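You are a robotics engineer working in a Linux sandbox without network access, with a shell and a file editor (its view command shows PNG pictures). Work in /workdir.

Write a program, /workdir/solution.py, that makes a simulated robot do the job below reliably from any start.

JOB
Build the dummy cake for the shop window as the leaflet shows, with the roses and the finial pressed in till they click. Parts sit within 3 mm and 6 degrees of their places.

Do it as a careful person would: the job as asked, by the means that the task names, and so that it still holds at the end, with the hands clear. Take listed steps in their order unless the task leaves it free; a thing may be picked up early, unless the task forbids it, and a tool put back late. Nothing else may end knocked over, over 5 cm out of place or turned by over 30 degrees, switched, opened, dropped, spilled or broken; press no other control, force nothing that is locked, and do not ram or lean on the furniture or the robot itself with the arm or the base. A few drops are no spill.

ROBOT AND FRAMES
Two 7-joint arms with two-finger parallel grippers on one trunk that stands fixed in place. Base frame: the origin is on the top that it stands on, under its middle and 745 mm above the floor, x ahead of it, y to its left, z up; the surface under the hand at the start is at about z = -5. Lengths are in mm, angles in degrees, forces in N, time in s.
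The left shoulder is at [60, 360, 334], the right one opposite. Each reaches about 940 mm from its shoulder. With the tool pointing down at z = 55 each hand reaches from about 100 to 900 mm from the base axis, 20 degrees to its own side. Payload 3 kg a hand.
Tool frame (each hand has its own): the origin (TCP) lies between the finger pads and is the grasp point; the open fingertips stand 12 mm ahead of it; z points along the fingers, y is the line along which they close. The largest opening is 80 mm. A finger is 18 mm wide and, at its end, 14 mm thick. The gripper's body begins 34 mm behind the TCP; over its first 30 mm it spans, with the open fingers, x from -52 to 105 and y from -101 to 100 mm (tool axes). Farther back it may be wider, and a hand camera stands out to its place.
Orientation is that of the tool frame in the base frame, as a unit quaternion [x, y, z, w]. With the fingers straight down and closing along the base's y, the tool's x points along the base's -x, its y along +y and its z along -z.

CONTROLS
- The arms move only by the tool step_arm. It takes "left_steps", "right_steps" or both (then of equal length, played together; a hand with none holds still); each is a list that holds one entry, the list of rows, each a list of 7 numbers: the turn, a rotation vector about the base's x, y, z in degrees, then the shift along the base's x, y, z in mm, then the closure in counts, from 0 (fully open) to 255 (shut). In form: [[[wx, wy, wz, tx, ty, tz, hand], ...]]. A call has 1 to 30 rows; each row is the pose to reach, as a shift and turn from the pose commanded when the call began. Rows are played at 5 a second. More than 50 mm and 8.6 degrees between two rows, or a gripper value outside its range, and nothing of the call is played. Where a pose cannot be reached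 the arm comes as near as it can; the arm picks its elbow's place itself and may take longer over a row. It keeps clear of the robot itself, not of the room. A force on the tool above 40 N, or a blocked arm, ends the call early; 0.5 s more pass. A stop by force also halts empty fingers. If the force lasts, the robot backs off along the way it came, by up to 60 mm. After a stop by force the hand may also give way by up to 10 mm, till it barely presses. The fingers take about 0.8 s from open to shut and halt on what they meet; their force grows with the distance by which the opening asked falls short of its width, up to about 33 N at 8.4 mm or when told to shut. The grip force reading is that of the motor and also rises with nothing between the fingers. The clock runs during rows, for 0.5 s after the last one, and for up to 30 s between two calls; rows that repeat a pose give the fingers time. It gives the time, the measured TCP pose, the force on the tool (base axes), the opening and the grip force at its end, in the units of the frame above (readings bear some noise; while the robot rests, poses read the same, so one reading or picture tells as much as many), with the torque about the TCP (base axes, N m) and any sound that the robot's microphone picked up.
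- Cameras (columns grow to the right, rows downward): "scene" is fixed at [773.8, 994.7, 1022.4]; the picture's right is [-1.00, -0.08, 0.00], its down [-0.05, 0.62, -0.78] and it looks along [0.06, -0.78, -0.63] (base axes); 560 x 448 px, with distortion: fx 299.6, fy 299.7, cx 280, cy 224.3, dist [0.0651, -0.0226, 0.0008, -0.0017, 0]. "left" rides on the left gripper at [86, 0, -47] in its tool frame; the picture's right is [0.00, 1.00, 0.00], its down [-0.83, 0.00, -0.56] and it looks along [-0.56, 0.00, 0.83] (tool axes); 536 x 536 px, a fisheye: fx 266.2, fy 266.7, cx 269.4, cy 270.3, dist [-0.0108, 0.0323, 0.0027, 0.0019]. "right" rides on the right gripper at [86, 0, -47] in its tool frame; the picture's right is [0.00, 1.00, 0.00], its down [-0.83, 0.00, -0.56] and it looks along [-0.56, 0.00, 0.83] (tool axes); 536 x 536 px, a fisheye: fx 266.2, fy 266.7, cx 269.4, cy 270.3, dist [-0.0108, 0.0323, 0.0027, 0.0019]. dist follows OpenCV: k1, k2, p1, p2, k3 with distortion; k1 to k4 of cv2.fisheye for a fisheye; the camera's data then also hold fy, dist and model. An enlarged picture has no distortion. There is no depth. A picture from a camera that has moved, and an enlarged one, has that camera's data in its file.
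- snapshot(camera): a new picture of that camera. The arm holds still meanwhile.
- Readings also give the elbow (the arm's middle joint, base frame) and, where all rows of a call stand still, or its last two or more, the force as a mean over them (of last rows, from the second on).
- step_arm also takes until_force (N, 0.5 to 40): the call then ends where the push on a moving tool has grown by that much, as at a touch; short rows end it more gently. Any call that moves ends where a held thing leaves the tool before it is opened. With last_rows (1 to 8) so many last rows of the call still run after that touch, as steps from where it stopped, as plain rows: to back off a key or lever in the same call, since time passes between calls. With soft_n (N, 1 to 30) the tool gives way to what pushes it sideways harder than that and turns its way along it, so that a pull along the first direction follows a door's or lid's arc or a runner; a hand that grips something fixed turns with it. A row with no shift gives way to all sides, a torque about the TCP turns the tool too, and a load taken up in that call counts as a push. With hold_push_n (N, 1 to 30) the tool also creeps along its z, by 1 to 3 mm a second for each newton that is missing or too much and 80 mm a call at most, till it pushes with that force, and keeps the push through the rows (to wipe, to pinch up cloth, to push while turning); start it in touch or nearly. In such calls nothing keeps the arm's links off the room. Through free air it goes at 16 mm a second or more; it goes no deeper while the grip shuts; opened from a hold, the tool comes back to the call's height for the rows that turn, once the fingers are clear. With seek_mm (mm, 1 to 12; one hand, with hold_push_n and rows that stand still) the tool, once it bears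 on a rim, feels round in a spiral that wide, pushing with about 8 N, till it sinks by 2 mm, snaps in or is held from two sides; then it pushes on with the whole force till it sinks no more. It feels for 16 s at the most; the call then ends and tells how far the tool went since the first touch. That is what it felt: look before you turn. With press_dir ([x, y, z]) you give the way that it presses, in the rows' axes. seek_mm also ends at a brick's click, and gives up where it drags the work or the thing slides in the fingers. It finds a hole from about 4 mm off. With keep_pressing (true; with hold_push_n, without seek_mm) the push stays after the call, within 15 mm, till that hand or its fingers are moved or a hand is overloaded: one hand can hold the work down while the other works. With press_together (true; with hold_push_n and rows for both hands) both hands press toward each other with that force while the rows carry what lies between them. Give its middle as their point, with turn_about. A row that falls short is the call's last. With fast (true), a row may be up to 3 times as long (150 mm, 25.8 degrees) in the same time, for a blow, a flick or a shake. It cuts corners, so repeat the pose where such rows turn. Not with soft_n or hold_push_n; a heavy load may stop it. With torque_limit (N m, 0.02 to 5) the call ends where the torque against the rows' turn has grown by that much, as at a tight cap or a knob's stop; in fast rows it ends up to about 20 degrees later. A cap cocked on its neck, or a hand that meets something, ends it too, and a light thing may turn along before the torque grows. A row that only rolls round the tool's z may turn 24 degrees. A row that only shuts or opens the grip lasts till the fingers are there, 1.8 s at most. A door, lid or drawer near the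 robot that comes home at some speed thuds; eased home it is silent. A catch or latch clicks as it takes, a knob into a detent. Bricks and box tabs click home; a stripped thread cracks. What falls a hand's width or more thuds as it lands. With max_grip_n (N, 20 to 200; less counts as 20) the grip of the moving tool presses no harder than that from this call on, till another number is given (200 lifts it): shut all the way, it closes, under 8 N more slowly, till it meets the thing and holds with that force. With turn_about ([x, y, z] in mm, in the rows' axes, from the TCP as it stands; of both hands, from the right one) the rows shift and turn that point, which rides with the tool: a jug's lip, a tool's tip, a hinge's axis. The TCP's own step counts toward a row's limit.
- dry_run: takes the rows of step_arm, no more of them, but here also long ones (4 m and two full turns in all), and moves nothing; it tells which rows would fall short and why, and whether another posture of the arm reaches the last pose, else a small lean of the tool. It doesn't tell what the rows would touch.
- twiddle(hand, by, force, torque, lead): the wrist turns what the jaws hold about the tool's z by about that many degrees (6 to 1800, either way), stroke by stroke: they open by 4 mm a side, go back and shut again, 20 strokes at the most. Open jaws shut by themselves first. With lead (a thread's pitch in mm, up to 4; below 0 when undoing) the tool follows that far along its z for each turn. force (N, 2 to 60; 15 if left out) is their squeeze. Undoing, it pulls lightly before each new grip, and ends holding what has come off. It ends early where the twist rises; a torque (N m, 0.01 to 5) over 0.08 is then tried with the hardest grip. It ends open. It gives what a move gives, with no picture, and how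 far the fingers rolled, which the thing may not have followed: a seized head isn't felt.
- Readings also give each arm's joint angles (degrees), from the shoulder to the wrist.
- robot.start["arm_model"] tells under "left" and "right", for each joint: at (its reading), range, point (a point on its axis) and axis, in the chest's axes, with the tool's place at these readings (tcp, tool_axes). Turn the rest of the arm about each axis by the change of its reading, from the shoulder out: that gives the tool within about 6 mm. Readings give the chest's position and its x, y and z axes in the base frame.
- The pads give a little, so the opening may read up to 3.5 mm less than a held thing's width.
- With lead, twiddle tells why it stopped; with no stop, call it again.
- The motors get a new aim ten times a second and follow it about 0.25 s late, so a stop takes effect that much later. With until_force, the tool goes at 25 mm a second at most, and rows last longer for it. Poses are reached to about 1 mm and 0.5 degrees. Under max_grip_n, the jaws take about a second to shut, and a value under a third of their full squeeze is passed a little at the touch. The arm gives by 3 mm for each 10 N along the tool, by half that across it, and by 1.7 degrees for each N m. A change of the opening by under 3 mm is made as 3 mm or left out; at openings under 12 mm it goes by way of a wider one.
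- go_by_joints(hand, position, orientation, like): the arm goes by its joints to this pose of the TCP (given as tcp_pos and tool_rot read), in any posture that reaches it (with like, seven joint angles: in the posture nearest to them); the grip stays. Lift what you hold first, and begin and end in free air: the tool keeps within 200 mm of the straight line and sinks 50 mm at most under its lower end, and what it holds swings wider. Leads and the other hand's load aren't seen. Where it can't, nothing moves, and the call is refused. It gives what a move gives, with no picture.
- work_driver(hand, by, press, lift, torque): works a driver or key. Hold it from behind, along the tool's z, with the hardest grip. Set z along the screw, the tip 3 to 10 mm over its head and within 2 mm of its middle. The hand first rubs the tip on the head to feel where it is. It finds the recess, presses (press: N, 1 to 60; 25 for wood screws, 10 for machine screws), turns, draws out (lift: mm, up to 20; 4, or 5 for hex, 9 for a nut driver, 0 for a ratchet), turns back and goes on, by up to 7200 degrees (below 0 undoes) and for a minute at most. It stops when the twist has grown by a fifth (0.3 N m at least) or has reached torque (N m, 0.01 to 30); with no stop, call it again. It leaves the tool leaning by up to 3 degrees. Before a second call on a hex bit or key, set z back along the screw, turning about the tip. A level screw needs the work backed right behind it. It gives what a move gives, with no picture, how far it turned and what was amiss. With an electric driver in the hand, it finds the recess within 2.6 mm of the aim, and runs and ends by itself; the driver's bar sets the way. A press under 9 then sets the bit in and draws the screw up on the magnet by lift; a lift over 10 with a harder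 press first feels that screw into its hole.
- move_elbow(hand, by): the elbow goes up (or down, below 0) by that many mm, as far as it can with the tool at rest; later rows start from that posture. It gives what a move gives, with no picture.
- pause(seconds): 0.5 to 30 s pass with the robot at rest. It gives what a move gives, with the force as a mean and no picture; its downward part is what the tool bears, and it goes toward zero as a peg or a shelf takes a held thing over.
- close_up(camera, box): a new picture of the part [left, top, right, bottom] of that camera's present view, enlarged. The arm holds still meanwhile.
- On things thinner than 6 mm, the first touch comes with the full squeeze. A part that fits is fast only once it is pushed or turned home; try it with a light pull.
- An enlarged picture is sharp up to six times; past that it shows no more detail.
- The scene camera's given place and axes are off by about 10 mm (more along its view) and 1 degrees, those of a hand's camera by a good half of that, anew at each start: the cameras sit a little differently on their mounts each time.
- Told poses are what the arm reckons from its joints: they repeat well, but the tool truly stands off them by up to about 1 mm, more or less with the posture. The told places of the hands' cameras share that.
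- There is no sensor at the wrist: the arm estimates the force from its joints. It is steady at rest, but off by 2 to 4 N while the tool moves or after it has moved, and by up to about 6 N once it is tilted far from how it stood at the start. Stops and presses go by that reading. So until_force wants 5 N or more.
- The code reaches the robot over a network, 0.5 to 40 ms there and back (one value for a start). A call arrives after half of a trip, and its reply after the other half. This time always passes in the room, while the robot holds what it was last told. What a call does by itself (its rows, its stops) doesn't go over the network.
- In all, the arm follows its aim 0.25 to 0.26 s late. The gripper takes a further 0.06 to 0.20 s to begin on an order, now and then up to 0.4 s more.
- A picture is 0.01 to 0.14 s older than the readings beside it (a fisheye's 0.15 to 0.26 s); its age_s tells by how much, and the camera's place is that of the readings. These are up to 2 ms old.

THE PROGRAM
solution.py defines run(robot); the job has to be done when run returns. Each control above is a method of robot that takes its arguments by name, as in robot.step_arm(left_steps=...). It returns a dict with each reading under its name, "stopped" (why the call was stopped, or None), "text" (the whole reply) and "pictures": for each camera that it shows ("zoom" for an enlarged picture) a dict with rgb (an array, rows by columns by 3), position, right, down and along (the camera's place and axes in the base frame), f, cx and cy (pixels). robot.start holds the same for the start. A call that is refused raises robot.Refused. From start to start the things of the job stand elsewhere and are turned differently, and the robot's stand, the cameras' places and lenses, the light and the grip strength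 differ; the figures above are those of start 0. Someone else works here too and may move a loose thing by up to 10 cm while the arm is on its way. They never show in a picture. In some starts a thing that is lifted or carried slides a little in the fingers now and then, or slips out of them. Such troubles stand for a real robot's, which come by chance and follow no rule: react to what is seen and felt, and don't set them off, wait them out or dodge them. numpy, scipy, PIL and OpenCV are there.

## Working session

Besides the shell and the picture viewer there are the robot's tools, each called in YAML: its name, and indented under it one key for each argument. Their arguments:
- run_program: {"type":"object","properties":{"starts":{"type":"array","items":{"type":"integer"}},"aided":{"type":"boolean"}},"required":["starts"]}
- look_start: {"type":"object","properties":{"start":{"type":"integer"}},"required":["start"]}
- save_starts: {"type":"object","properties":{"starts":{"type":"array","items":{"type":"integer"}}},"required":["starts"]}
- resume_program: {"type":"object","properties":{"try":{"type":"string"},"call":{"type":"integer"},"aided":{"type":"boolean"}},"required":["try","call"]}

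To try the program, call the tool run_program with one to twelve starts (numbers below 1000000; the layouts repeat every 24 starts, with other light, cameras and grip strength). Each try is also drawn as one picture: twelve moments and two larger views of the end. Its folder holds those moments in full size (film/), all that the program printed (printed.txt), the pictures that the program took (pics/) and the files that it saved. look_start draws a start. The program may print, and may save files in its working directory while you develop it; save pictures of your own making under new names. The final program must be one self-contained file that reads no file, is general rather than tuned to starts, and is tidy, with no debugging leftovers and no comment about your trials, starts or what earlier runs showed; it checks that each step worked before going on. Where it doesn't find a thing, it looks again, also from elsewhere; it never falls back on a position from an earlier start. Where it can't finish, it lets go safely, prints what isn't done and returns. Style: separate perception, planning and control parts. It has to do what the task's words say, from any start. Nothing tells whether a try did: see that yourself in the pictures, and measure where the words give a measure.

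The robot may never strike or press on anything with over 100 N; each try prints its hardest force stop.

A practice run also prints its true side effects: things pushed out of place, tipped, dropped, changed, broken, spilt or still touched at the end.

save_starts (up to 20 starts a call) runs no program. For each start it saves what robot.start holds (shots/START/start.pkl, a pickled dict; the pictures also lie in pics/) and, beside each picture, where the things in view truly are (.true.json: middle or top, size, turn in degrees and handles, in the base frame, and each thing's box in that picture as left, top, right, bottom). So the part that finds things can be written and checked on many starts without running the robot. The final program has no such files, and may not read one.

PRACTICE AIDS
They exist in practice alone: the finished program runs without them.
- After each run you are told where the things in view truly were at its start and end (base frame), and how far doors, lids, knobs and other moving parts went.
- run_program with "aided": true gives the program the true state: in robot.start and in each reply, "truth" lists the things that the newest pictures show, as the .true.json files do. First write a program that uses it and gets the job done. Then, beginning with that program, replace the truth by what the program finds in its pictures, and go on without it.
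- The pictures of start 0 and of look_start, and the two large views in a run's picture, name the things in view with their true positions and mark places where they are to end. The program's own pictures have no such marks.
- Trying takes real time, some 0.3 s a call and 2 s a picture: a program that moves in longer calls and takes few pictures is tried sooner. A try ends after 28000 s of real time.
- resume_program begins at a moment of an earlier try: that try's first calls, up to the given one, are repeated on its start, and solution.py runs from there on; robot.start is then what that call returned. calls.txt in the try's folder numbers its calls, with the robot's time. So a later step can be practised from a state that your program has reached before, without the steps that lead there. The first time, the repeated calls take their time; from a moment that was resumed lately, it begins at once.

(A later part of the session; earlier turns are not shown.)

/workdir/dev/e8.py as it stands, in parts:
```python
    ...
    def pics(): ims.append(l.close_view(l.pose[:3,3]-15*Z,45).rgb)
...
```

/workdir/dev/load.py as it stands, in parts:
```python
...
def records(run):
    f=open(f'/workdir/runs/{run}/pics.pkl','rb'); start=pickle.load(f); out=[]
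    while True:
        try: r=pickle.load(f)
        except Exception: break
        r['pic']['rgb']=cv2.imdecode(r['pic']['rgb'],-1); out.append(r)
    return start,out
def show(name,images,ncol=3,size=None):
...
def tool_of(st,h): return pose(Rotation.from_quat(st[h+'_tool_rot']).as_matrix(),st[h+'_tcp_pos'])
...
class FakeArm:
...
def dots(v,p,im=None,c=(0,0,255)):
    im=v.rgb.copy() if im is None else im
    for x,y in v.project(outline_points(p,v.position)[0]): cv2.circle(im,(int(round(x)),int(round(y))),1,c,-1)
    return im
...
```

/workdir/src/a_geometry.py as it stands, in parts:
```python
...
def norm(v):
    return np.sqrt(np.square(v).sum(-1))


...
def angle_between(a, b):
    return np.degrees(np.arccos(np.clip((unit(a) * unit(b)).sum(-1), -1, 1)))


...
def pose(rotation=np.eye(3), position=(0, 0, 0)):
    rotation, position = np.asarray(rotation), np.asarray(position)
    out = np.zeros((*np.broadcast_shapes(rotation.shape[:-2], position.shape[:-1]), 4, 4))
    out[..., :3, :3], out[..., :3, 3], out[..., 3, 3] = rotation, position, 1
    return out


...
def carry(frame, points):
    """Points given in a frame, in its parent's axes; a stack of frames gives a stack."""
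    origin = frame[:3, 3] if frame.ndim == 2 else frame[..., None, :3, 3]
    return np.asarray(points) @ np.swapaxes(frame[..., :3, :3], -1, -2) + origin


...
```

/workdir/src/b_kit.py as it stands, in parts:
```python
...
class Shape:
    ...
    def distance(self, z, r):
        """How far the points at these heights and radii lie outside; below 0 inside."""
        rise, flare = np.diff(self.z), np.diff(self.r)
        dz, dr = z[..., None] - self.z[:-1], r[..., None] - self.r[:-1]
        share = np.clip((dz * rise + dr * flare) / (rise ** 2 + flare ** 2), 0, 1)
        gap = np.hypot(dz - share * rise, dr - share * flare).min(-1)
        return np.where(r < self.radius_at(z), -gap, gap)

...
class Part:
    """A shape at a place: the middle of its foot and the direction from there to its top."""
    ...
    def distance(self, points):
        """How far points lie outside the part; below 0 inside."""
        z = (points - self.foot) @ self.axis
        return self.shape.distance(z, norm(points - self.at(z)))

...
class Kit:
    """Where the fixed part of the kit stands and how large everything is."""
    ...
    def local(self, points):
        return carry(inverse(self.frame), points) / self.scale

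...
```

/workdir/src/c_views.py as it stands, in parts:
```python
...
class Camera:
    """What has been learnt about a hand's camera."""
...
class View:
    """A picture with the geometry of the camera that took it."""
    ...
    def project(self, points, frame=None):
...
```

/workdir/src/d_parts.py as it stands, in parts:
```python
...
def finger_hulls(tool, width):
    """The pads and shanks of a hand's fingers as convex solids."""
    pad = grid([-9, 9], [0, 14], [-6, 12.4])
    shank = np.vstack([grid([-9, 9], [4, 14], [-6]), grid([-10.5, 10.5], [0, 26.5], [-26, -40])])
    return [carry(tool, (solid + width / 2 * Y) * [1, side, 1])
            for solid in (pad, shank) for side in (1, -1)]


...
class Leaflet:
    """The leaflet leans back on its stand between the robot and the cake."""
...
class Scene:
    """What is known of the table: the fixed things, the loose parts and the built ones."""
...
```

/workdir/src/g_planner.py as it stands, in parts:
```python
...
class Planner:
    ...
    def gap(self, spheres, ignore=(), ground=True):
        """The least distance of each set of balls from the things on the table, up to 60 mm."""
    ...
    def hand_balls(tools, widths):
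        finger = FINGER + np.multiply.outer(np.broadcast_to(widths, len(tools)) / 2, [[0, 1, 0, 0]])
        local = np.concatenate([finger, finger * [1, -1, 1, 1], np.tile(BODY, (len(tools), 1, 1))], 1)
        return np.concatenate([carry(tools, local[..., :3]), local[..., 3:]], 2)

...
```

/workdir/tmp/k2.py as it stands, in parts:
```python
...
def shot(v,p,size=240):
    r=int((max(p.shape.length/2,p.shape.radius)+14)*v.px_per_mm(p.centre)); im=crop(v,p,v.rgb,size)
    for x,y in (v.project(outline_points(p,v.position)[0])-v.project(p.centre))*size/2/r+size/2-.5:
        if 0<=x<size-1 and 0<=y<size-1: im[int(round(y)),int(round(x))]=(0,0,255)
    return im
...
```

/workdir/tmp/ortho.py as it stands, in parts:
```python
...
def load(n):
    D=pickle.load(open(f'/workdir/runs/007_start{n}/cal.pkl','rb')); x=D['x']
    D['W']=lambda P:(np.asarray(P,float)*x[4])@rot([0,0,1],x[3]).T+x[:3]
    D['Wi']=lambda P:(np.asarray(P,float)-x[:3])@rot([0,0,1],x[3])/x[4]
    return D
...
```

```bash
cd /workdir && cat src/c_views.py; cat dev/trace.py dev/e7.py; cat mk.sh sb.sh tr.sh; cat dev/load.py
```

```text
# ======================================================================================
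# Perception: pictures and the cameras' mounts
# ======================================================================================

def told_frame(picture):
    axes = np.column_stack([picture["right"], picture["down"], picture["along"]])
    return pose(Rotation.from_matrix(axes).as_matrix(), picture["position"])


@dataclass(eq=False)
class Camera:
    """What has been learnt about a hand's camera."""
    mount: np.ndarray = field(default_factory=pose)     # its true frame in its told frame
    white: np.ndarray = field(default_factory=lambda: np.ones(3))   # how it shows icing


class View:
    """A picture with the geometry of the camera that took it."""

    def __init__(self, picture, camera, blinds=()):
        self.rgb, self.camera, self.told = picture["rgb"], camera, told_frame(picture)
        self.focal = np.array([picture["f"], picture.get("fy", picture["f"])], float)
        self.middle = np.array([picture["cx"], picture["cy"]], float)
        self.fisheye = np.array(picture["dist"]) if picture.get("model") == "fisheye" else None
        self.size = np.array(self.rgb.shape[1::-1])
        self.blinds = blinds        # convex solids in front of the scene, as corner points
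        self.evidence = None

    @property
    def frame(self):
        return self.told @ self.camera.mount

    @property
    def position(self):
        return self.frame[:3, 3]

    def project(self, points, frame=None):
        frame = self.frame if frame is None else frame
        q = (np.asarray(points) - frame[:3, 3]) @ frame[:3, :3]
        if self.fisheye is None:
            return q[..., :2] / np.maximum(q[..., 2:], 1) * self.focal + self.middle
        off = np.maximum(norm(q[..., :2]), 1e-9)
        theta = np.arctan2(off, q[..., 2])
        bent = theta * np.polyval([*self.fisheye[::-1], 1], theta ** 2)
        return q[..., :2] * (bent / off)[..., None] * self.focal + self.middle

    def rays(self, pixels):
        flat = (np.asarray(pixels, float) - self.middle) / self.focal
        if self.fisheye is not None:
            flat = cv2.fisheye.undistortPoints(flat.reshape(1, -1, 2), np.eye(3),
                                               self.fisheye).reshape(flat.shape)
        return unit(flat @ self.frame[:3, :2].T + self.frame[:3, 2])

    def on_plane(self, pixels, point, normal=Z):
        rays = self.rays(pixels)
        return self.position + rays * ((point - self.position) @ normal / (rays @ normal))[..., None]

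    def px_per_mm(self, point):
        return self.focal[0] / max((point - self.position) @ self.frame[:3, 2], 1)

    def inside(self, pixels, margin=0):
        return ((pixels >= margin) & (pixels <= self.size - 1 - margin)).all(-1)

    def shows(self, points, margin=0):
        return self.inside(self.project(points), margin)

    def clear_of(self, hulls):
        """A mask of the pixels, off the picture's border, that none of these solids covers."""
        mask = np.pad(np.ones(self.size[::-1] - 2, np.uint8), 1)
        frame = self.frame
        for hull in hulls:
            ahead = hull[(hull - frame[:3, 3]) @ frame[:3, 2] > 5]
            if len(ahead):
                pixels = self.project(ahead, frame).round().astype(np.int32)
                cv2.fillConvexPoly(mask, cv2.convexHull(np.clip(pixels, -20000, 20000)), 0)
        return mask


def sample(image, pixels):
    """Interpolated values of an image at a (rows, columns, 2) array of pixels."""
    return cv2.remap(image, np.ascontiguousarray(pixels, np.float32), None, cv2.INTER_LINEAR,
                     borderMode=cv2.BORDER_REPLICATE)


def blur(image, sigma):
    return cv2.GaussianBlur(image, (0, 0), sigma)


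def disc(radius):
    return cv2.getStructuringElement(cv2.MORPH_ELLIPSE, (2 * int(radius) + 1,) * 2)


def peaks(image, spacing, least):
    """Pixels of the local maxima of an image, the highest first."""
    rows, columns = np.nonzero((image == cv2.dilate(image, disc(spacing))) & (image > least))
    order = np.argsort(-image[rows, columns])
    return np.column_stack([columns, rows])[order].astype(float)


def ridge(strength, offsets, preference=1.0):
    """For each row of edge strengths: the offset of its peak, to a fraction of a step,
    and the peak's height."""
    rows = np.arange(len(strength))
    k = (strength * preference)[:, 1:-1].argmax(1) + 1
    before, top, after = (strength[rows, k + i] for i in (-1, 0, 1))
    part = np.clip(0.5 * (before - after) / np.minimum(before - 2 * top + after, -1e-9), -1, 1)
    return offsets[k] + part * (offsets[1] - offsets[0]), top


def dark_spots(view, point, normal=Z, width=9.0):
    """Where the small dark spots of a picture lie, if they lie in the given plane."""
    shrink = min(1.0, 8 / (width * view.px_per_mm(point)))
    grey = view.rgb[..., 1:].mean(2, dtype=np.float32)
    grey = np.log(cv2.resize(grey, None, fx=shrink, fy=shrink, interpolation=cv2.INTER_AREA) + 10)
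    depth = blur(cv2.morphologyEx(grey, cv2.MORPH_BLACKHAT, disc(6)), 1.2)
    pixels = (peaks(depth * (grey + depth > np.log(70)), 3, 0.2)[:400] + 0.5) / shrink - 0.5
    return view.on_plane(pixels, point, normal) if len(pixels) else np.zeros((0, 3))


def fit_circle(view, centre, radius, normal=Z, reach=2.0):
    """The middle of the circular edge of about this radius near the given point, or None."""
    spokes = ring(1, np.arange(0, 360, 7.5))
    terms = np.column_stack([spokes[:, :2], np.ones(len(spokes))])
    axes, found, image = frame_along(normal), radius, view.rgb.astype(np.float32)
    if not view.shows(centre + radius * spokes @ axes.T, 2).all():
        return None
    for span in (reach, 0.6 * reach, 0.8):
        radii = found + np.arange(-span - 0.3, span + 0.35, 0.1)
        points = centre + radii[:, None] * (spokes @ axes.T)[:, None]
        strips = cv2.GaussianBlur(sample(image, view.project(points)), (7, 1), 1.5)
        edges, _ = ridge(norm(np.gradient(strips, axis=1)), radii)
        weights = np.ones(len(spokes))
        for _ in range(8):
            fit = np.linalg.lstsq(terms * weights[:, None], edges * weights, rcond=None)[0]
            errors = edges - terms @ fit
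            weights = 1 / np.hypot(1, errors / 0.15)
        centre, found = centre + axes[:, :2] @ fit[:2], fit[2]
    good = np.median(abs(errors)) < 0.2 and abs(found - radius) < 0.4 + 0.08 * radius
    return centre if good else None


def match_pattern(spots, pattern, slack):
    """Lay a flat pattern over spots, both as complex numbers. Gives the mean miss, the
    pattern's middle and its complex turn and stretch, which is within slack of 1."""
    first, second = np.meshgrid(spots, spots)
    factors = (second - first) / (pattern[1] - pattern[0])
    fits = abs(abs(factors) - 1) < slack
    if not fits.any():
        return np.inf, 0j, 1 + 0j
    factors = factors[fits]
    middles = first[fits] - factors * pattern[0]
    misses = np.mean([np.minimum(abs((middles + factors * p)[:, None] - spots).min(1), 10)
                      for p in pattern], axis=0)
    best = misses.argmin()
    return misses[best], middles[best], factors[best]


def flat(points):
    return points[..., 0] + 1j * points[..., 1]


def sight_kit(view, height=80.0):
    """A rough place of the bottom tier from its nine sockets in one picture, or None."""
    ahead = view.on_plane(view.size / 2, height * Z)
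    spots = dark_spots(view, ahead)
    spots = flat(spots[norm(spots - ahead) < 450])
    pattern = flat(np.vstack([PINK_SOCKETS[[0, 3, 1, 2, 4, 5]], GOLD_SOCKETS]))
    miss, middle, factor = match_pattern(spots, pattern, 0.2)
    if miss > 2.5:
        return None
    yaw = (np.angle(factor, deg=True) + 60) % 120 - 60
    return Kit([middle.real, middle.imag, height], yaw, abs(factor))


def pink_rings(view):
    """The indices and pixels of the pink socket rings that an enlarged picture shows."""
    kit = sight_kit(view)
    if kit is None:
        return [], []
    centres = [fit_circle(view, p, SOCKET_RING * kit.scale, reach=2.5) for p in kit.at(PINK_SOCKETS)]
    seen = [i for i, centre in enumerate(centres) if centre is not None]
    return seen, np.array([view.project(centres[i]) for i in seen])


def calibrate(views, rough):
    """Solves for the cameras' mounts (set in place) and the kit's place and scale, from
    pictures of the bottom tier. Gives the kit, or None if the pictures do not agree."""
    cameras = list(dict.fromkeys(view.camera for view in views))
    sightings = [(view, *pink_rings(view)) for view in views]
    sightings = [s for s in sightings if len(s[1]) >= 3]
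    if any(sum(s[0].camera is camera for s in sightings) < 4 for camera in cameras):
        return None

    def errors(x):
        for camera, m in zip(cameras, x[5:].reshape(-1, 6)):
            camera.mount = pose(turn_matrix(m[3:]), m[:3])
        rings = carry(pose(turn(Z, x[3]), x[:3]), x[4] * PINK_SOCKETS)
        return np.concatenate([(view.project(rings[seen]) - pixels).ravel() / view.px_per_mm(x[:3])
                               for view, seen, pixels in sightings] + [0.02 * x[5:]])

    start = np.r_[rough.centre, rough.yaw, rough.scale, np.zeros(6 * len(cameras))]
    x = least_squares(errors, start, loss="soft_l1", f_scale=0.5, x_scale="jac").x
    if np.median(abs(errors(x))) > 0.6:
        return None
    kit = Kit(x[:3], x[3], x[4])
    icing = kit.at(ring(np.c_[[30, 72, 105]], np.arange(0, 360, 20), np.c_[[0, 0, -20]]))
    colours = np.vstack([sample(s[0].rgb, s[0].project(icing)).reshape(-1, 3) for s in sightings]) + 1.0
    colours = colours[colours.max(1) <= max(243, np.percentile(colours.max(1), 3))]
    colours = colours[colours.max(1) >= np.median(colours.max(1))]
    for camera in cameras:
        camera.white = np.median(colours / colours[:, 1:2], axis=0)
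    return kit


import pickle, time, sys
class Trace:
    """dev wrapper: records pictures and calls"""
    def __init__(s,robot):
        s._r=robot; s.start=robot.start; s.Refused=robot.Refused; s.f=open('trace.txt','w',buffering=1); s.n=0; s.last=robot.start
        s.p=open('pics.pkl','wb'); pickle.dump({k:v for k,v in robot.start.items() if k!='pictures'},s.p)
        global TR; TR=s
    def __getattr__(s,name):
        def call(**kw):
            s.n+=1; t=time.time()
            try: r=getattr(s._r,name)(**kw)
            except s.Refused as e: print(s.n,name,'REFUSED',e,file=s.f); raise
            h='left' if 'left_steps' in kw or 'left' in(kw.get('hand'),kw.get('camera')) else 'right'
            fr=sys._getframe(2); names=[]
            while fr and fr.f_code.co_name not in('run','build'): names.append(fr.f_code.co_name); fr=fr.f_back
            who='<'.join(n for n in names if n not in('play','follow','<listcomp>'))[:50]
            if 'time_s' in r:
                s.last=r
                extra=[l[:150] for l in r['text'].split('\n') if not l.startswith(('left_','right_','time_s','chest','stops so far')) and 'joints allow' not in l]
                opt={k:v for k,v in kw.items() if not k.endswith('steps') and k not in('hand','position','orientation','like')}
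                print(s.n,r['time_s'],h[0],who,opt or '',r[h+'_tcp_pos'],'F',r[h+'_ft_force'],'w',r[h+'_gripper_width'],'q',[round(x) for x in r[h+'_joint angles']],extra or '',file=s.f)
            for c,p in r['pictures'].items():
                print(s.n,h[0],'pic',who,file=s.f)
                p['n']=s.n
                pickle.dump(dict(n=s.n,hand=h,who=who,pic={**p,'rgb':cv2.imencode('.png',p['rgb'])[1]},truth=r.get('truth'),state={k:v for k,v in s.last.items() if k.startswith(('left_','right_'))}),s.p); s.p.flush()
            return r
        return call
def note(*a): print('   #',*a,file=TR.f)
np.set_printoptions(precision=2,suppress=True,linewidth=200)
def keep(tag,a,b,tool,views):
    with open('keep.pkl','ab') as f: pickle.dump(dict(tag=tag,n=TR.n,parts=[(p.shape.name,p.shape.scale,p.foot,p.axis) for p in(a,b)],tool=tool,views=[(v.n,v.told,v.camera.mount,v.camera.white,v.blinds) for v in views]),f)
_vi=View.__init__
def _init(s,picture,*a,**k): _vi(s,picture,*a,**k); s.n=picture.get('n')
View.__init__=_init
def lean_of(m,part): f=-m.tool[:3,:3].T@part.axis; return round(float(np.degrees(np.arctan2(f[2],f[0])))),round(float(np.degrees(np.arcsin(np.clip(f[1],-1,1)))))
def dump(b):
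    sc=b.scene
    if not sc: return
    P=lambda p:p and (p.shape.name,p.foot,p.axis)
    pickle.dump(dict(kit=(sc.kit.centre,sc.kit.yaw,sc.kit.scale),leaf=sc.leaflet.__dict__,loose=[P(p) for p in sc.loose],built=[P(p) for p in sc.built],arms=[(a.pose,a.joints,a.width,P(a.held),a.camera.mount,a.camera.white) for a in b.arms]),open(f'state{TR.n}.pkl','wb'))
def run(robot):
    b=Builder(Trace(robot))
    try: b.build(); b.tidy_up(); print('DONE')
    except Setback as e: print('FAILED at',len(b.scene.built),str(e)[:100])
    dump(b)
cat src/*.py dev/trace.py dev/$1.py > solution.py && python3 -c "import solution"
for d in runs/$1_start*; do echo "${d#runs/}: $(awk '/^[0-9]/{n=$1} /SETBACK/{sub(/.*SETBACK /,""); s=substr($0,1,44); if(s==p) printf ",%s",n; else printf " | %s @%s",s,n; p=s}' $d/trace.txt | sed 's/ out of the fin[a-z]*//g; s/ is not where it was/ MOVED/g; s/the //g')"; done
# tr.sh run pattern
grep -E "$2" runs/$1/trace.txt | sed 's/ q \[[^]]*\]//; s/np.float64//g; s/  */ /g; s/\[ /[/g; s/: the force on the tool changed.*//' | cut -c1-${3:-150}
# dev: load a traced run
import pickle, glob, sys, time, os
exec(''.join(open(f).read() for f in sorted(glob.glob('/workdir/src/[a-g]_*.py'))))
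np.set_printoptions(precision=2,suppress=True,linewidth=200)
def records(run):
    f=open(f'/workdir/runs/{run}/pics.pkl','rb'); start=pickle.load(f); out=[]
    while True:
        try: r=pickle.load(f)
        except Exception: break
        r['pic']['rgb']=cv2.imdecode(r['pic']['rgb'],-1); out.append(r)
    return start,out
def show(name,images,ncol=3,size=None):
    ims=[np.ascontiguousarray(i) for i in images]
    ims=[np.dstack([i]*3) if i.ndim==2 else i for i in ims]
    ims=[(np.clip(i,0,1)*255).astype(np.uint8) if i.dtype!=np.uint8 else i for i in ims]
    if size: ims=[cv2.resize(i,(size,int(round(size*i.shape[0]/i.shape[1]))),interpolation=cv2.INTER_AREA if size<i.shape[1] else cv2.INTER_LINEAR) for i in ims]
    h=max(i.shape[0] for i in ims); w=max(i.shape[1] for i in ims)
    out=np.zeros((h*((len(ims)+ncol-1)//ncol),w*ncol,3),np.uint8)
    for k,i in enumerate(ims): out[k//ncol*h:k//ncol*h+i.shape[0],k%ncol*w:k%ncol*w+i.shape[1]]=i
    cv2.imwrite(f'/workdir/tmp/{name}.png',out[...,::-1])
SURVEYS={i:f'{10 if i<3 else 11:03d}_start{i}' for i in range(14)}
def survey(i):
    run=SURVEYS.get(i,i); s,R=records(run); cams={'left':Camera(),'right':Camera()}
    V=[]
    for r in R:
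        v=View(r['pic'],cams[r['hand']]); v.hand=r['hand']; v.n=r['n']; v.state=r['state']; v.who=r['who']; V.append(v)
    out={}
    for h in cams:
        L=[v for v in V if v.hand==h][-16:]
        out[h]=dict(wide=[L[0],L[6]],cal=[L[1],L[7]]+L[12:],tiles=L[2:6]+L[8:12])
    f=f'/workdir/runs/{run}/kit.pkl'
    if not os.path.exists(f):
        kit=calibrate(out['right']['cal']+out['left']['cal'],sight_kit(V[2]))
        pickle.dump((kit.centre,kit.yaw,kit.scale,{h:(c.mount,c.white) for h,c in cams.items()}),open(f,'wb'))
    c,y,sc,m=pickle.load(open(f,'rb'))
    for h in cams: cams[h].mount,cams[h].white=m[h]
    return Kit(c,y,sc),out,R[4]['truth']
def ortho(v,kit,z,xr=(-300,260),yr=(-640,640),res=1.):
    g=grid(np.arange(*xr,res),np.arange(*yr,res),[z]).reshape(len(np.arange(*xr,res)),-1,3)
    px=v.project(kit.at(g)); im=sample(v.rgb,px); im[~v.inside(px)]=0; return im
def tool_of(st,h): return pose(Rotation.from_quat(st[h+'_tool_rot']).as_matrix(),st[h+'_tcp_pos'])
def draw(v,parts,im=None,z=1):
    im=cv2.resize(v.rgb,None,fx=z,fy=z) if im is None else im
    for p in parts:
        if not v.shows(p.centre,-60): continue
        for group in set(p.shape.colours):
            m=np.zeros(im.shape[:2],np.uint8)
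            for h,c in zip(p.hulls(),p.shape.colours):
                if c==group: cv2.fillConvexPoly(m,cv2.convexHull(np.clip((v.project(h)+.5)*z-.5,-9999,9999).round().astype(np.int32)),1)
            cv2.drawContours(im,cv2.findContours(m,cv2.RETR_LIST,1)[0],-1,[(0,0,255),(0,255,0),(255,0,255),(255,255,0),(0,255,255),(0,0,255),(255,0,0)][group],1)
    return im
NAMES={'middle cake tier':'middle tier','top cake tier':'top tier','cake pillar':'pillar','pink sugar rose':'pink rose','yellow sugar rose':'yellow rose'}
def compare(parts,T):
    left=list(parts); bad=[]; errs=[]
    for t in T:
        c=[p for p in left if p.shape.name==NAMES[t['name']]]
        p=min(c,key=lambda p:norm(p.centre-t['centre']),default=None)
        if p is None or norm(p.centre-t['centre'])>20: bad.append(('MISS',t['name'],t['centre'],t['tilt'])); continue
        left.remove(p); e=p.centre-t['centre']; dt=angle_between(p.axis,Z)-t['tilt']; errs.append(np.r_[e,dt])
        if norm(e)>3.5 or abs(dt)>10: bad.append((p.shape.name,t['centre'],e.round(1).tolist(),t['tilt'],round(float(dt)),round(float(getattr(p,'share',0)),2)))
    return bad,left,np.array(errs)
def paint(E,ch=(0,1,2,4)):
    E=E[...,list(ch)].astype(float); C=np.array([[1,1,1],[0,1,0],[1,.2,.8],[1,.8,0]])
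    return (((E.max(2)+1)/2)**1.5)[...,None]*C[E.argmax(2)]
def scene_of(i):
    kit,V,T=survey(i); views=V['left']['tiles']+V['right']['tiles']
    for v in views: v.blinds=finger_hulls(tool_of(v.state,v.hand),80)
    return Scene(kit,Leaflet(V['left']['wide']+V['right']['wide'],kit)),views,T
class FakeArm:
    def __init__(s,start,name):
        s.name=name; s.side=1 if name=='left' else -1; s.width=80
        s.chain=Chain(start["arm_model"][name],pose(np.transpose(start["chest axes"]),start["chest position"]))
        s.park()
    def park(s): s.pose=pose(tool_down(s.side*25),[420,s.side*530,380]); s.joints=s.chain.solve(s.pose)[0][0]
def lean_of(m,part): f=-m.tool[:3,:3].T@part.axis; return round(float(np.degrees(np.arctan2(f[2],f[0])))),round(float(np.degrees(np.arcsin(np.clip(f[1],-1,1)))))
def kept(run):
    s,R=records(run); pics={r['n']:r for r in R}; f=open(f'/workdir/runs/{run}/keep.pkl','rb'); out=[]; shapes={}
    while True:
        try: k=pickle.load(f)
        except EOFError: break
        sc=k['parts'][0][1]
        if not shapes: shapes={q.name:replace(q,scale=sc) for q in SHAPES}
        k['parts']=[Part(shapes[n],a,b) for n,_,a,b in k['parts']]; V=[]
        for n,told,mount,white,blinds in k['views']:
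            v=View(pics[n]['pic'],Camera(mount,white),blinds); v.raw=v.told; v.told=told; v.truth=pics[n]['truth']; v.n=n; V.append(v)
        k['views']=V; out.append(k)
    return out
def dots(v,p,im=None,c=(0,0,255)):
    im=v.rgb.copy() if im is None else im
    for x,y in v.project(outline_points(p,v.position)[0]): cv2.circle(im,(int(round(x)),int(round(y))),1,c,-1)
    return im
def planning(i):
    f=f'/workdir/tmp/leaf{i}.pkl'
    if not os.path.exists(f): sc=scene_of(i)[0]; pickle.dump((sc.kit.centre,sc.kit.yaw,sc.kit.scale,sc.leaflet.__dict__),open(f,'wb'))
    c,y,s,d=pickle.load(open(f,'rb')); kit=Kit(c,y,s); L=Leaflet.__new__(Leaflet); L.__dict__=d; sc=Scene(kit,L)
    start=pickle.load(open(f'/workdir/runs/{SURVEYS[i]}/pics.pkl','rb')); arms=[FakeArm(start,'left'),FakeArm(start,'right')]; arms[0].other,arms[1].other=arms[::-1]
    sc.loose=[Part(kit.shapes[n],f,a) for n,f,a in pickle.load(open(f'/workdir/tmp/parts{i}.pkl','rb'))]
    return sc,Planner(sc),arms
def note(*a): pass
```

View /workdir/start0/pics/000_scene.png

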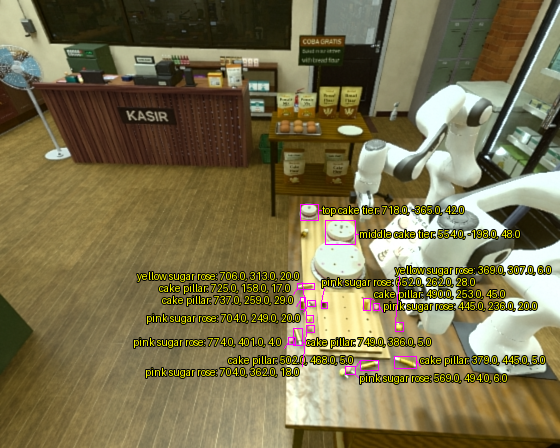

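```bash
cd /workdir && sh sb.sh 014; cat tmp/sim.py; cat tmp/simall.sh; cat tmp/k2.py; nproc; free -m; df -h . | tail -1; ls runs/014_start1 runs/014_start1/film
```

```text
014_start0:  | fingers met something over a finial @610 | a finial MOVED @621,630 | a finial has not clicked @720,745,770,795,820
014_start1:  | go_by_joints was refused: it found no way th @101 | fingers met something over a pink rose @199 | fingers met something over a yellow rose @492 | a top tier MOVED @704
014_start2:  | fingers met something over a pink rose @206 | fingers met something over a yellow rose @504 | there is no room to lay a part down @570,570,570,570,570,570,570,570
014_start4:  | go_by_joints was refused: it found no way th @264 | fingers met something over a pink rose @310 | a pillar MOVED @756,766,777,788,799,810,821,832
014_start6:  | fingers met something over a pillar @211 | a yellow rose MOVED @416 | a pillar MOVED @610 | pillar slipped @669 | fingers met something over a pillar @688 | no pillar can be gripped @695,700,705,710,715,720
014_start7:  | fingers missed a pink rose @95 | a pink rose MOVED @104 | fingers met something over a pink rose @189 | go_by_joints was refused: it found no way th @229,294 | fingers met something over a pink rose @394 | a yellow rose MOVED @558 | yellow rose does not go in @603 | fingers met something over a yellow rose @704 | a pillar MOVED @813
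# offline kinematic test of the builder's logic
exec(open('/workdir/dev/load.py').read())
exec(''.join(open(f).read() for f in sorted(glob.glob('/workdir/src/[h-j]_*.py'))))
OUT=[]
def keep(*a): pass
def dump(b): pass
def note(*a):
    if a[0]=='take': OUT.append(f'{a[1][:3]}{a[5][0]}'+(f's{a[5][1]}' if a[5][1] else '')+f'={a[4]:.0f}') if a[4]>8 else OUT.append('.')
    if a[0]=='SETBACK': OUT.append(f'[{a[1]}]')
class V:
    def __init__(s,a): s.position=a.eye
class Rob:
    Refused=KeyError
    def step_arm(s,**kw):
        h='left' if 'left_steps' in kw else 'right'; a=s.arms[h]; q=a.joints[None]; rows=np.array(kw[h+'_steps'][0]); s.t+=.5+.2*len(rows)
        for r in rows:
            T=pose(turn_matrix(r[:3])@a.aim[:3,:3],a.aim[:3,3]+r[3:6]); q=a.chain.converge(T[None],q)[0]
        w=80*(1-rows[-1,6]/255); s.set(h,T,q[0],w or 20); return dict(s.start,text='',stopped=None)
    def set(s,h,T,q,w): s.start.update({h+'_tcp_pos':T[:3,3],h+'_tool_rot':Rotation.from_matrix(T[:3,:3]).as_quat(),h+'_joint angles':q,h+'_gripper_width':w})
def wide(a): v=V.__new__(V); v.told=a.pose@pose(np.eye(3),[86,0,-47]); return v
Arm.wide_view=wide; Arm.close_view=lambda a,*x:V(a)
def sweep(a,qs,goal,settle=0): r=a.link.robot; r.t+=1+abs(np.diff([a.joints,*qs],axis=0)).max(1).sum()/30; r.set(a.name,goal,qs[-1],80*(1-a.closure/255) or 20); a.aim=goal; a.link.readings=dict(r.start)
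Arm.sweep=sweep
def press(a): a.link.clicks+=1
Arm.press=press
Scene.refit=lambda s,p,v:p
def update(s,views):
    for p in s.loose:
        if p not in s.first and not p.shape.is_tier:
            c=p.centre; z=p.axis[2]; z=0 if z>-.5 or not p.shape.is_rose else -.78 if z>-.95 else -.999
            p.axis=unit(p.axis*[1,1,0])*(1-z*z)**.5+z*Z; c[2]-=hover(p.shape,s.kit,np.r_[c,p.axis][None])[0]; p.foot=c-p.axis*p.shape.length/2
Scene.update=update
fit_held=lambda p,*a:(p,1); cross_check=fit_placed=fit_held; anchor=lambda *a:0
def top_face(t,v): return pose(turn(Z,b.scene.kit.yaw if t in b.scene.built else 37*i),t.at(t.shape.seat))
underside=top_face
for i in map(int,sys.argv[1:]):
    r=Rob(); r.t=0; r.start=pickle.load(open(f'/workdir/runs/{SURVEYS[i]}/pics.pkl','rb')); b=Builder(r); r.arms={a.name:a for a in b.arms}; OUT.clear(); t0=time.time()
    def su(): b.scene,b.planner,_=planning(i); b.scene.first=list(b.scene.loose)
    b.set_up=su
    try: b.build()
    except Setback as e: OUT.append('FAILED')
    print(i,'cpu%.0f t%.0f'%(time.time()-t0,r.t),' '.join(o for k,o in enumerate(OUT) if o=='.' or o!=OUT[k-1]).replace('. ','.'),flush=True)
export OMP_NUM_THREADS=1 OPENBLAS_NUM_THREADS=1; (python3 tmp/sim.py 0 1 2 3 4 5 6 > tmp/o1.txt 2>&1 & python3 tmp/sim.py 7 8 9 10 11 12 13 > tmp/o2.txt 2>&1; wait); cat tmp/o1.txt tmp/o2.txt | cut -c1-400
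exec(open('/workdir/dev/load.py').read())
def crop(v,p,im,size=240):
    r=int((max(p.shape.length/2,p.shape.radius)+14)*v.px_per_mm(p.centre)); return cv2.resize(cv2.getRectSubPix(im,(2*r,2*r),tuple(map(float,v.project(p.centre)))),(size,size))
def shot(v,p,size=240):
    r=int((max(p.shape.length/2,p.shape.radius)+14)*v.px_per_mm(p.centre)); im=crop(v,p,v.rgb,size)
    for x,y in (v.project(outline_points(p,v.position)[0])-v.project(p.centre))*size/2/r+size/2-.5:
        if 0<=x<size-1 and 0<=y<size-1: im[int(round(y)),int(round(x))]=(0,0,255)
    return im
if __name__=='__main__' and len(sys.argv)>2:
    K=[k for k in kept(sys.argv[1]) if k['tag'] in sys.argv[2] and int(sys.argv[3])<=k['n']<=int(sys.argv[4])]
    print([k['n'] for k in K]); ims=[shot(v,k['parts'][1]) for k in K for v in k['views']]
    show('a',ims,min(5,len(ims)))
2
               total        used        free      shared  buff/cache   available
Mem:            3984         349        3615          13         249        3634
Swap:              0           0           0
/dev/vda        252G  3.6G   78G   5% /
runs/014_start1:
calls.txt
film
film.png
keep.pkl
pics
pics.pkl
printed.txt
solution.py
state101.pkl
state199.pkl
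state492.pkl
state704.pkl
state777.pkl
trace.txt

runs/014_start1/film:
00_0s.png
01_38s.png
02_94s.png
03_166s.png
04_240s.png
05_335s.png
06_471s.png
07_657s.png
08_861s.png
09_1062s.png
10_1243s.png
11_1444s.png
```

```bash
cd /workdir && for r in 0 1 2 4 6 7; do grep -B6 "SETBACK the fingers met" runs/014_start$r/trace.txt | grep -E "take |feel" | grep -v pic | sed 's/ q \[[^]]*\]//; s/np.float64//g; s/  */ /g; s/\[ /[/g; s/array//g; s/{.until_force.: 8}//; s/: the force on the tool changed.*//; s/<take<fetch<complete<insist//' | grep -v -E "fingers<|dive<" | cut -c1-170; done
```

```text
 # take finial [140. -235. -62.] cost 3.1 (50, 0) (([-0.4 , 1.28, -0.78]), (0.0), (0.43))
610 1104.0 r feel  [737.6, -180.7, 69.5] F [1.1, 0.0, 4.8] w 36.5 ["stopped in row 4 (right hand)
 # take pink rose [169. 221. -75.] cost 10.1 (-15, 0) (([0.2 , 1.51, -1.24]), (1.0), (0.87))
199 333.1 l feel  [679.7, 141.9, 21.9] F [0.3, 1.2, 2.3] w 30.4 ["stopped in row 13 (left hand)
 # take yellow rose [-55. 441. -81.] cost 6.8 (30, 0) (([0.31, -1.65, 1.33]), (14.0), (0.91))
492 892.1 l feel  [438.3, 338.6, 20.7] F [-0.1, 2.0, 0.9] w 30.2 ["stopped in row 13 (left hand)
 # take pink rose [29. 433. -79.] cost 14.3 (-173, 90) (([-1.54, -1.48, -0.51]), (15.0), (0.59))
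206 367.1 l feel  [476.6, 489.0, 15.0] F [-0.9, 0.5, 1.2] w 36.1 ["stopped in row 13 (left hand)
 # take yellow rose [153. 79. -67.] cost 10.0 (-15, 0) (([-4.17, -1.48, 0.84]), (10.0), (0.76))
504 971.7 l feel  [636.7, 150.1, 22.8] F [-0.6, 0.3, 2.5] w 30.4 ["stopped in row 14 (left hand)
 # take pink rose [-60. 425. -79.] cost 14.0 (-173, 90) (([-0.61, -1.07, -0.74]), (3.0), (0.8))
310 591.9 l feel  [510.2, 339.9, 22.0] F [-1.5, -0.4, -0.3] w 36.8 ["stopped in row 14 (left hand)
 # take pillar [-84. 421. -67.] cost 11.6 (-165, 0) (([0.85, 0.08, -0.25]), (1.0), (0.9))
211 385.8 l feel  [418.9, 428.9, 27.7] F [-0.4, -1.2, 4.2] w 24.5 ["stopped in row 13 (left hand)
 # take pillar [-209. 321. -65.] cost 15.5 (165, 0) (([3.65, -1.02, 1.92]), (8.0), (0.48))
688 1306.2 l feel  [298.4, 341.7, 32.4] F [-0.7, -1.3, 3.4] w 19.8 ["stopped in row 13 (left hand)
 # take pink rose [-61. 438. -81.] cost 10.3 (165, 0) (([3.25, 0.02, 2.91]), (15.0), (0.87))
189 326.1 l feel  [525.9, 344.0, 16.5] F [-1.1, 0.3, 1.6] w 31.5 ["stopped in row 13 (left hand)
 # take pink rose [121. 363. -64.] cost 14.4 (-154, 49) (([-0.92, -0.09, -2.03]), (9.0), (0.86))
394 753.7 l feel  [721.1, 275.4, 26.6] F [0.6, -1.3, 1.3] w 31.2 ["stopped in row 14 (left hand)
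 # take yellow rose [-124. 172. -65.] cost 12.3 (-5, -90) (([2.78, 2.09, -1.54]), (5.0), (0.87))
704 1319.2 l feel  [473.2, 74.5, 33.1] F [-0.8, -0.9, 1.5] w 41.8 ["stopped in row 11 (left hand)
```

```bash
cd /workdir && cat >> dev/load.py <<'EOF'
def state(run,n):
    d=pickle.load(open(f'/workdir/runs/{run}/state{n}.pkl','rb')); kit=Kit(*d['kit']); L=Leaflet.__new__(Leaflet); L.__dict__=d['leaf']; sc=Scene(kit,L)
    P=lambda p:p and Part(kit.shapes[p[0]],p[1],p[2]); sc.loose=[P(p) for p in d['loose']]; sc.built=[P(p) for p in d['built']]
    start=pickle.load(open(f'/workdir/runs/{run}/pics.pkl','rb')); arms=[FakeArm(start,'left'),FakeArm(start,'right')]; arms[0].other,arms[1].other=arms[::-1]
    for a,(T,q,w,h,m,wh) in zip(arms,d['arms']): a.pose=a.aim=T; a.joints=q; a.width=w; a.held=P(h); a.camera=Camera(m,wh); a.eye=carry(T,[86,0,-47])
    return sc,Planner(sc),arms
def view_of(r,arms):
    a=arms[r['hand']=='right']; v=View(r['pic'],a.camera,[h for n in('left','right') for h in finger_hulls(tool_of(r['state'],n),r['state'][n+'_gripper_width'])]); v.n=r['n']; v.truth=r['truth']; v.who=r['who']; return v
EOF
cat > tmp/met.py <<'EOF'
exec(open('/workdir/tmp/k2.py').read())
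ims=[]
for run,ns in {1:[199,492],2:[206,504],4:[310],6:[211,688],7:[189,394,704]}.items():
    run=f'014_start{run}'; s,R=records(run)
    for n in ns:
        sc,pl,arms=state(run,n); a=arms[0]; r=[r for r in R if r['n']<n][-1]; v=view_of(r,arms)
        p=min(sc.loose,key=lambda p:norm(p.centre-a.pose[:3,3])); hb=pl.hand_balls(a.pose[None],a.width)
        t=min(r['truth'],key=lambda t:norm(p.centre-t['centre']))
        print(run[-1],n,p.shape.name,'blocks %.1f others %.1f self %.1f'%(pl.gap(hb,sc.loose)[0],pl.gap(hb,[p],ground=False)[0],(p.distance(hb[...,:3])-hb[...,3]).min()),'true-known',t['centre']-p.centre,'tilt',t['tilt'],angle_between(p.axis,Z).round(),'closing',a.pose[:3,1])
        ims.append(shot(v,p,200))
show('a',ims,5)
EOF
python3 tmp/met.py; grep -h "^199 " runs/014_start1/trace.txt | cut -c130-; grep -h "^310 " runs/014_start4/trace.txt | cut -c130-
```

```text
1 199 pink rose blocks 0.7 others 5.9 self 3.8 true-known [-0.5   0.36  0.16] tilt 108 103.0 closing [-0.38  0.93  0.01]
1 492 yellow rose blocks 1.4 others 29.1 self 3.3 true-known [-98.35 -28.32   7.71] tilt 180 78.0 closing [-0.23 -0.97 -0.  ]
2 206 pink rose blocks 0.2 others 4.2 self 1.2 true-known [ 0.07 -2.83  1.72] tilt 90 87.0 closing [ 0.77  0.64 -0.05]
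2 504 yellow rose blocks 0.6 others 7.0 self 0.7 true-known [-1.82  2.12  2.47] tilt 90 84.0 closing [ 0.96 -0.11 -0.26]
4 310 pink rose blocks 2.7 others 0.2 self 1.8 true-known [-0.32 -2.02  0.32] tilt 90 89.0 closing [-0.99  0.16 -0.02]
6 211 pillar blocks 5.9 others 4.8 self 1.2 true-known [ 1.16 -0.46 -0.03] tilt 53 52.0 closing [-1.   -0.08  0.  ]
6 688 pillar blocks 0.5 others 0.5 self -3.7 true-known [  2.82  10.05 -14.1 ] tilt 90 48.0 closing [-0.27  0.81 -0.52]
7 189 pink rose blocks 0.8 others 10.4 self 4.1 true-known [ 3.9  -0.56  2.9 ] tilt 90 75.0 closing [0.33 0.94 0.  ]
7 394 pink rose blocks 1.5 others 22.1 self 2.8 true-known [ 0.13  0.55 -0.76] tilt 90 81.0 closing [ 0.34 -0.94 -0.  ]
7 704 yellow rose blocks 0.1 others 1.6 self 6.2 true-known [1.75 1.43 0.46] tilt 90 88.0 closing [-0.36  0.93  0.04]
18, 34, 54] ["stopped in row 13 (left hand): the force on the tool changed by as much as was asked; the commanded pose now lies on the row's line, as far along as t"]
 1, 10, 82] ["stopped in row 14 (left hand): the force on the tool changed by as much as was asked; the commanded pose now lies on the row's line, as far along as t"]
```

View /workdir/tmp/a.png

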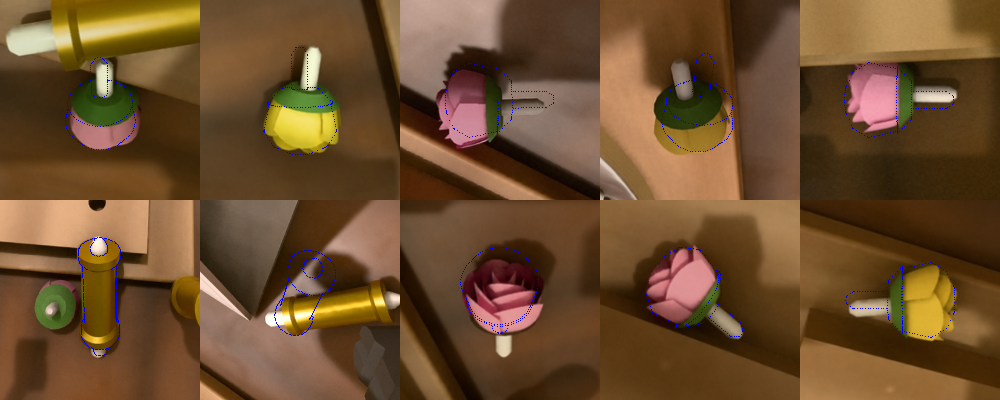

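```bash
cd /workdir && sh tr.sh 014_start4 '# (take|looked)' 140 | tail -6; cat > tmp/mv.py <<'EOF'
exec(open('/workdir/tmp/k2.py').read())
ims=[]
for run,ns in {0:[621,630],1:[704],4:[756,766],6:[416,610],7:[104,558,813]}.items():
    run=f'014_start{run}'; s,R=records(run)
    for n in ns:
        sc,pl,arms=state(run,n); r=[r for r in R if r['n']<=n][-1]; v=view_of(r,arms)
        p=min(sc.loose,key=lambda p:norm(v.project(p.centre)-v.size/2))
        t=min(r['truth'],key=lambda t:norm(p.centre-t['centre']),default=None)
        print(run[-1],n,p.shape.name,sc.kit.local(p.centre).round(),t and (t['name'],t['centre']-p.centre,t['tilt']),angle_between(p.axis,Z).round())
        ims.append(cv2.resize(dots(v,p),(200,200),interpolation=cv2.INTER_AREA))
show('a',ims,5)
EOF
python3 tmp/mv.py
```

```text
 # looked [-143. 149. -79.] 3 []
 # take pillar [-143. 149. -80.] cost 13.0 (132, -90) None
 # looked [-143. 149. -79.] 3 []
 # take pillar [-142. 149. -79.] cost 12.8 (67, -90) None
 # looked [-142. 149. -79.] 3 []
 # take pillar [-142. 149. -80.] cost 12.8 (53, -90) None
0 621 finial [ 140. -234.  -62.] ('top cake tier', array([-56.61,  44.35,  20.83]), 0) 91.0
0 630 finial [ 141. -235.  -63.] ('top cake tier', array([-57.3 ,  45.2 ,  21.12]), 0) 92.0
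1 704 top tier [ 157. -370.  -37.] ('top cake tier', array([ 1.51, -1.86, -4.83]), 0) 6.0
4 756 pillar [-143.  148.  -79.] ('cake pillar', array([ 0.88,  0.48, -0.52]), 90) 87.0
4 766 pillar [-143.  149.  -80.] ('cake pillar', array([0.69, 0.22, 0.06]), 90) 90.0
6 416 yellow rose [131. 172. -60.] ('cake pillar', array([ 43.89,  23.81, -10.79]), 108) 23.0
6 610 pillar [175. 198. -71.] ('cake pillar', array([0.51, 0.22, 0.14]), 107) 104.0
7 104 pink rose [120. 365. -65.] ('pink sugar rose', array([ 0.49, -1.6 ,  0.88]), 90) 56.0
7 558 yellow rose [146. 171. -61.] ('yellow sugar rose', array([ -2.46, -15.41,  -4.1 ]), 90) 26.0
7 813 pillar [-253.  216.  -72.] ('cake pillar', array([132.95,  54.65,   6.05]), 90) 110.0
```

View /workdir/tmp/a.png

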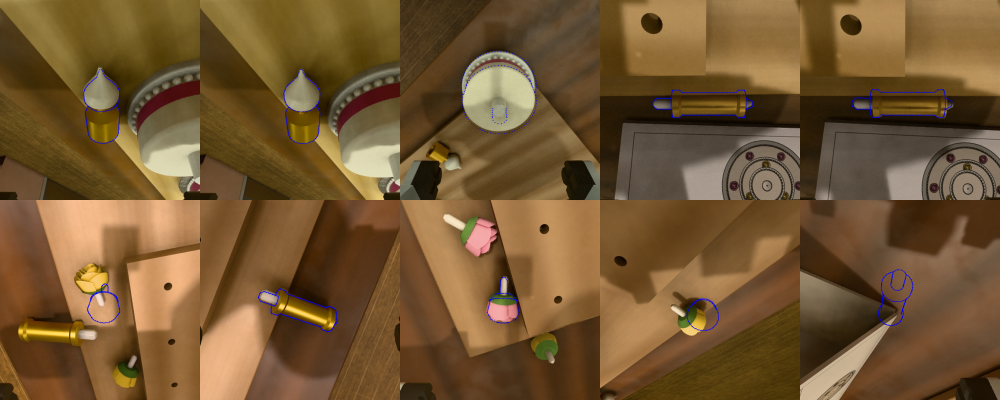

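```bash
cd /workdir && cat > tmp/placed.py <<'EOF'
import re,sys,glob,numpy as np,collections
D=collections.defaultdict(list)
for f in sorted(glob.glob(f'runs/{sys.argv[1]}_start*/trace.txt')):
    for l in open(f):
        m=re.match(r'\s+# placed (\D+) (.*)',l)
        if m: D[m[1]].append([float(x) for x in re.findall(r'-?\d+\.\d*',m[2])][:6])
for k,v in D.items():
    v=np.array(v); print(k,len(v),'share',np.sort(v[:,0])[:5],np.median(v[:,0]),'xy',np.sort(np.hypot(v[:,1],v[:,2]))[-3:].round(1),'z',np.sort(v[:,3])[[0,1,len(v)//2,-2,-1]].round(1),'tilt',np.sort(np.degrees(np.hypot(v[:,4],v[:,5])))[-3:].round(1))
EOF
python3 tmp/placed.py 014; cat runs/014_start*/trace.txt | grep '# cross' | awk '{print $3}' | sort -n | head -12 | tr '\n' ' '; echo; cat runs/014_start*/trace.txt | grep '# held' | awk '{print $3}' | sort -n | head -12 | tr '\n' ' '; echo;  grep -B32 "SETBACK the yellow rose does not" runs/014_start7/trace.txt | grep -E "# |feel" | sed 's/ q \[[^]]*\]//; s/np.float64//g; s/  */ /g; s/\[ /[/g' | cut -c1-130
```

```text
pink rose 36 share [0.53 0.54 0.55 0.56 0.57] 0.655 xy [1.2 1.4 1.4] z [-1.8 -1.5 -0.1  0.7  0.7] tilt [1.3 1.3 2.4]
pillar 31 share [0.26 0.72 0.79 0.84 0.87] 0.91 xy [1.1 1.5 2.2] z [-1.9 -1.4 -0.3  0.6  0.6] tilt [1.3 1.3 1.8]
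middle tier 6 share [0.94 0.95 0.95 0.95 0.95] 0.95 xy [0.7 0.8 0.8] z [-1.2 -1.  -0.5 -0.1  0.1] tilt [0.  0.  0.6]
yellow rose 16 share [0.47 0.54 0.54 0.57 0.6 ] 0.62 xy [1.3 1.5 1.7] z [-2.5 -1.8 -0.4  0.3  0.4] tilt [1.3 1.3 1.7]
top tier 3 share [0.35 0.93 0.95] 0.93 xy [0.3 0.5 0.9] z [-1.7 -0.9 -0.9 -0.9  0.2] tilt [0.6 0.6 2.1]
finial 7 share [0.22 0.43 0.46 0.47 0.49] 0.47 xy [0.6 0.8 1.9] z [-1.3 -0.8 -0.2  0.3  0.5] tilt [1.8 2.4 2.4]
0.38 0.41 0.43 0.44 0.5 0.51 0.53 0.54 0.57 0.59 0.61 0.63 
0.51 0.52 0.57 0.57 0.61 0.61 0.66 0.66 0.67 0.67 0.67 0.68 
 # held 0.9 moved [1.02 1.1 -0.12] 0.0 w 21.0
 # cross 0.8 anchor [-0.22 -0.27 -0.51] moved [-0.84 -0.25 -0.14] off [-0.35 1.05 21.89] [-0. -0.01]
588 1123.5 l feel<put<complete<insist {'until_force': 6} [657.4, -92.2, 211.7] F [-1.9, 2.3, 3.1] w 21.0 ["stopped in row 9 (left 
 # short by [0.48 0.58 11.54] tilt 40.0
 # held 0.87 moved [0.73 0.28 -0.04] 0.3 w 21.0
 # cross 0.71 anchor [-0.24 -0.27 -0.53] moved [-1.11 -0.49 -0.25] off [-0.52 -1.21 20.7 ] [-0. 0.01]
 # held 0.85 moved [-1.22 -0.67 -0.1 ] 0.3 w 21.0
 # cross 0.82 anchor [-0.21 -0.24 -0.47] moved [-0.75 -0.31 -0.15] off [-1.25 -1.91 17.12] [0.02 -0. ]
 # held 0.8 moved [-0.02 -0.77 0.47] 0.2 w 21.0
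 # cross 0.79 anchor [-0.24 -0.27 -0.53] moved [-0.73 0.09 -0.01] off [-0.83 -1.38 17.37] [0.01 0. ]
 # held 0.79 moved [0.02 -0.1 -0.05] 0.1 w 21.0
 # cross 0.8 anchor [-0.24 -0.27 -0.53] moved [-0.66 0.19 0.03] off [-0.83 -1.38 17.35] [0.01 0. ]
602 1131.9 l feel<put<complete<insist {'until_force': 6} [656.9, -92.9, 211.6] F [-2.3, 0.1, 2.7] w 21.0 ["stopped in row 8 (left 
 # short by [0.04 -1.03 11.81] tilt 40.0
 # SETBACK the yellow rose does not go in
```

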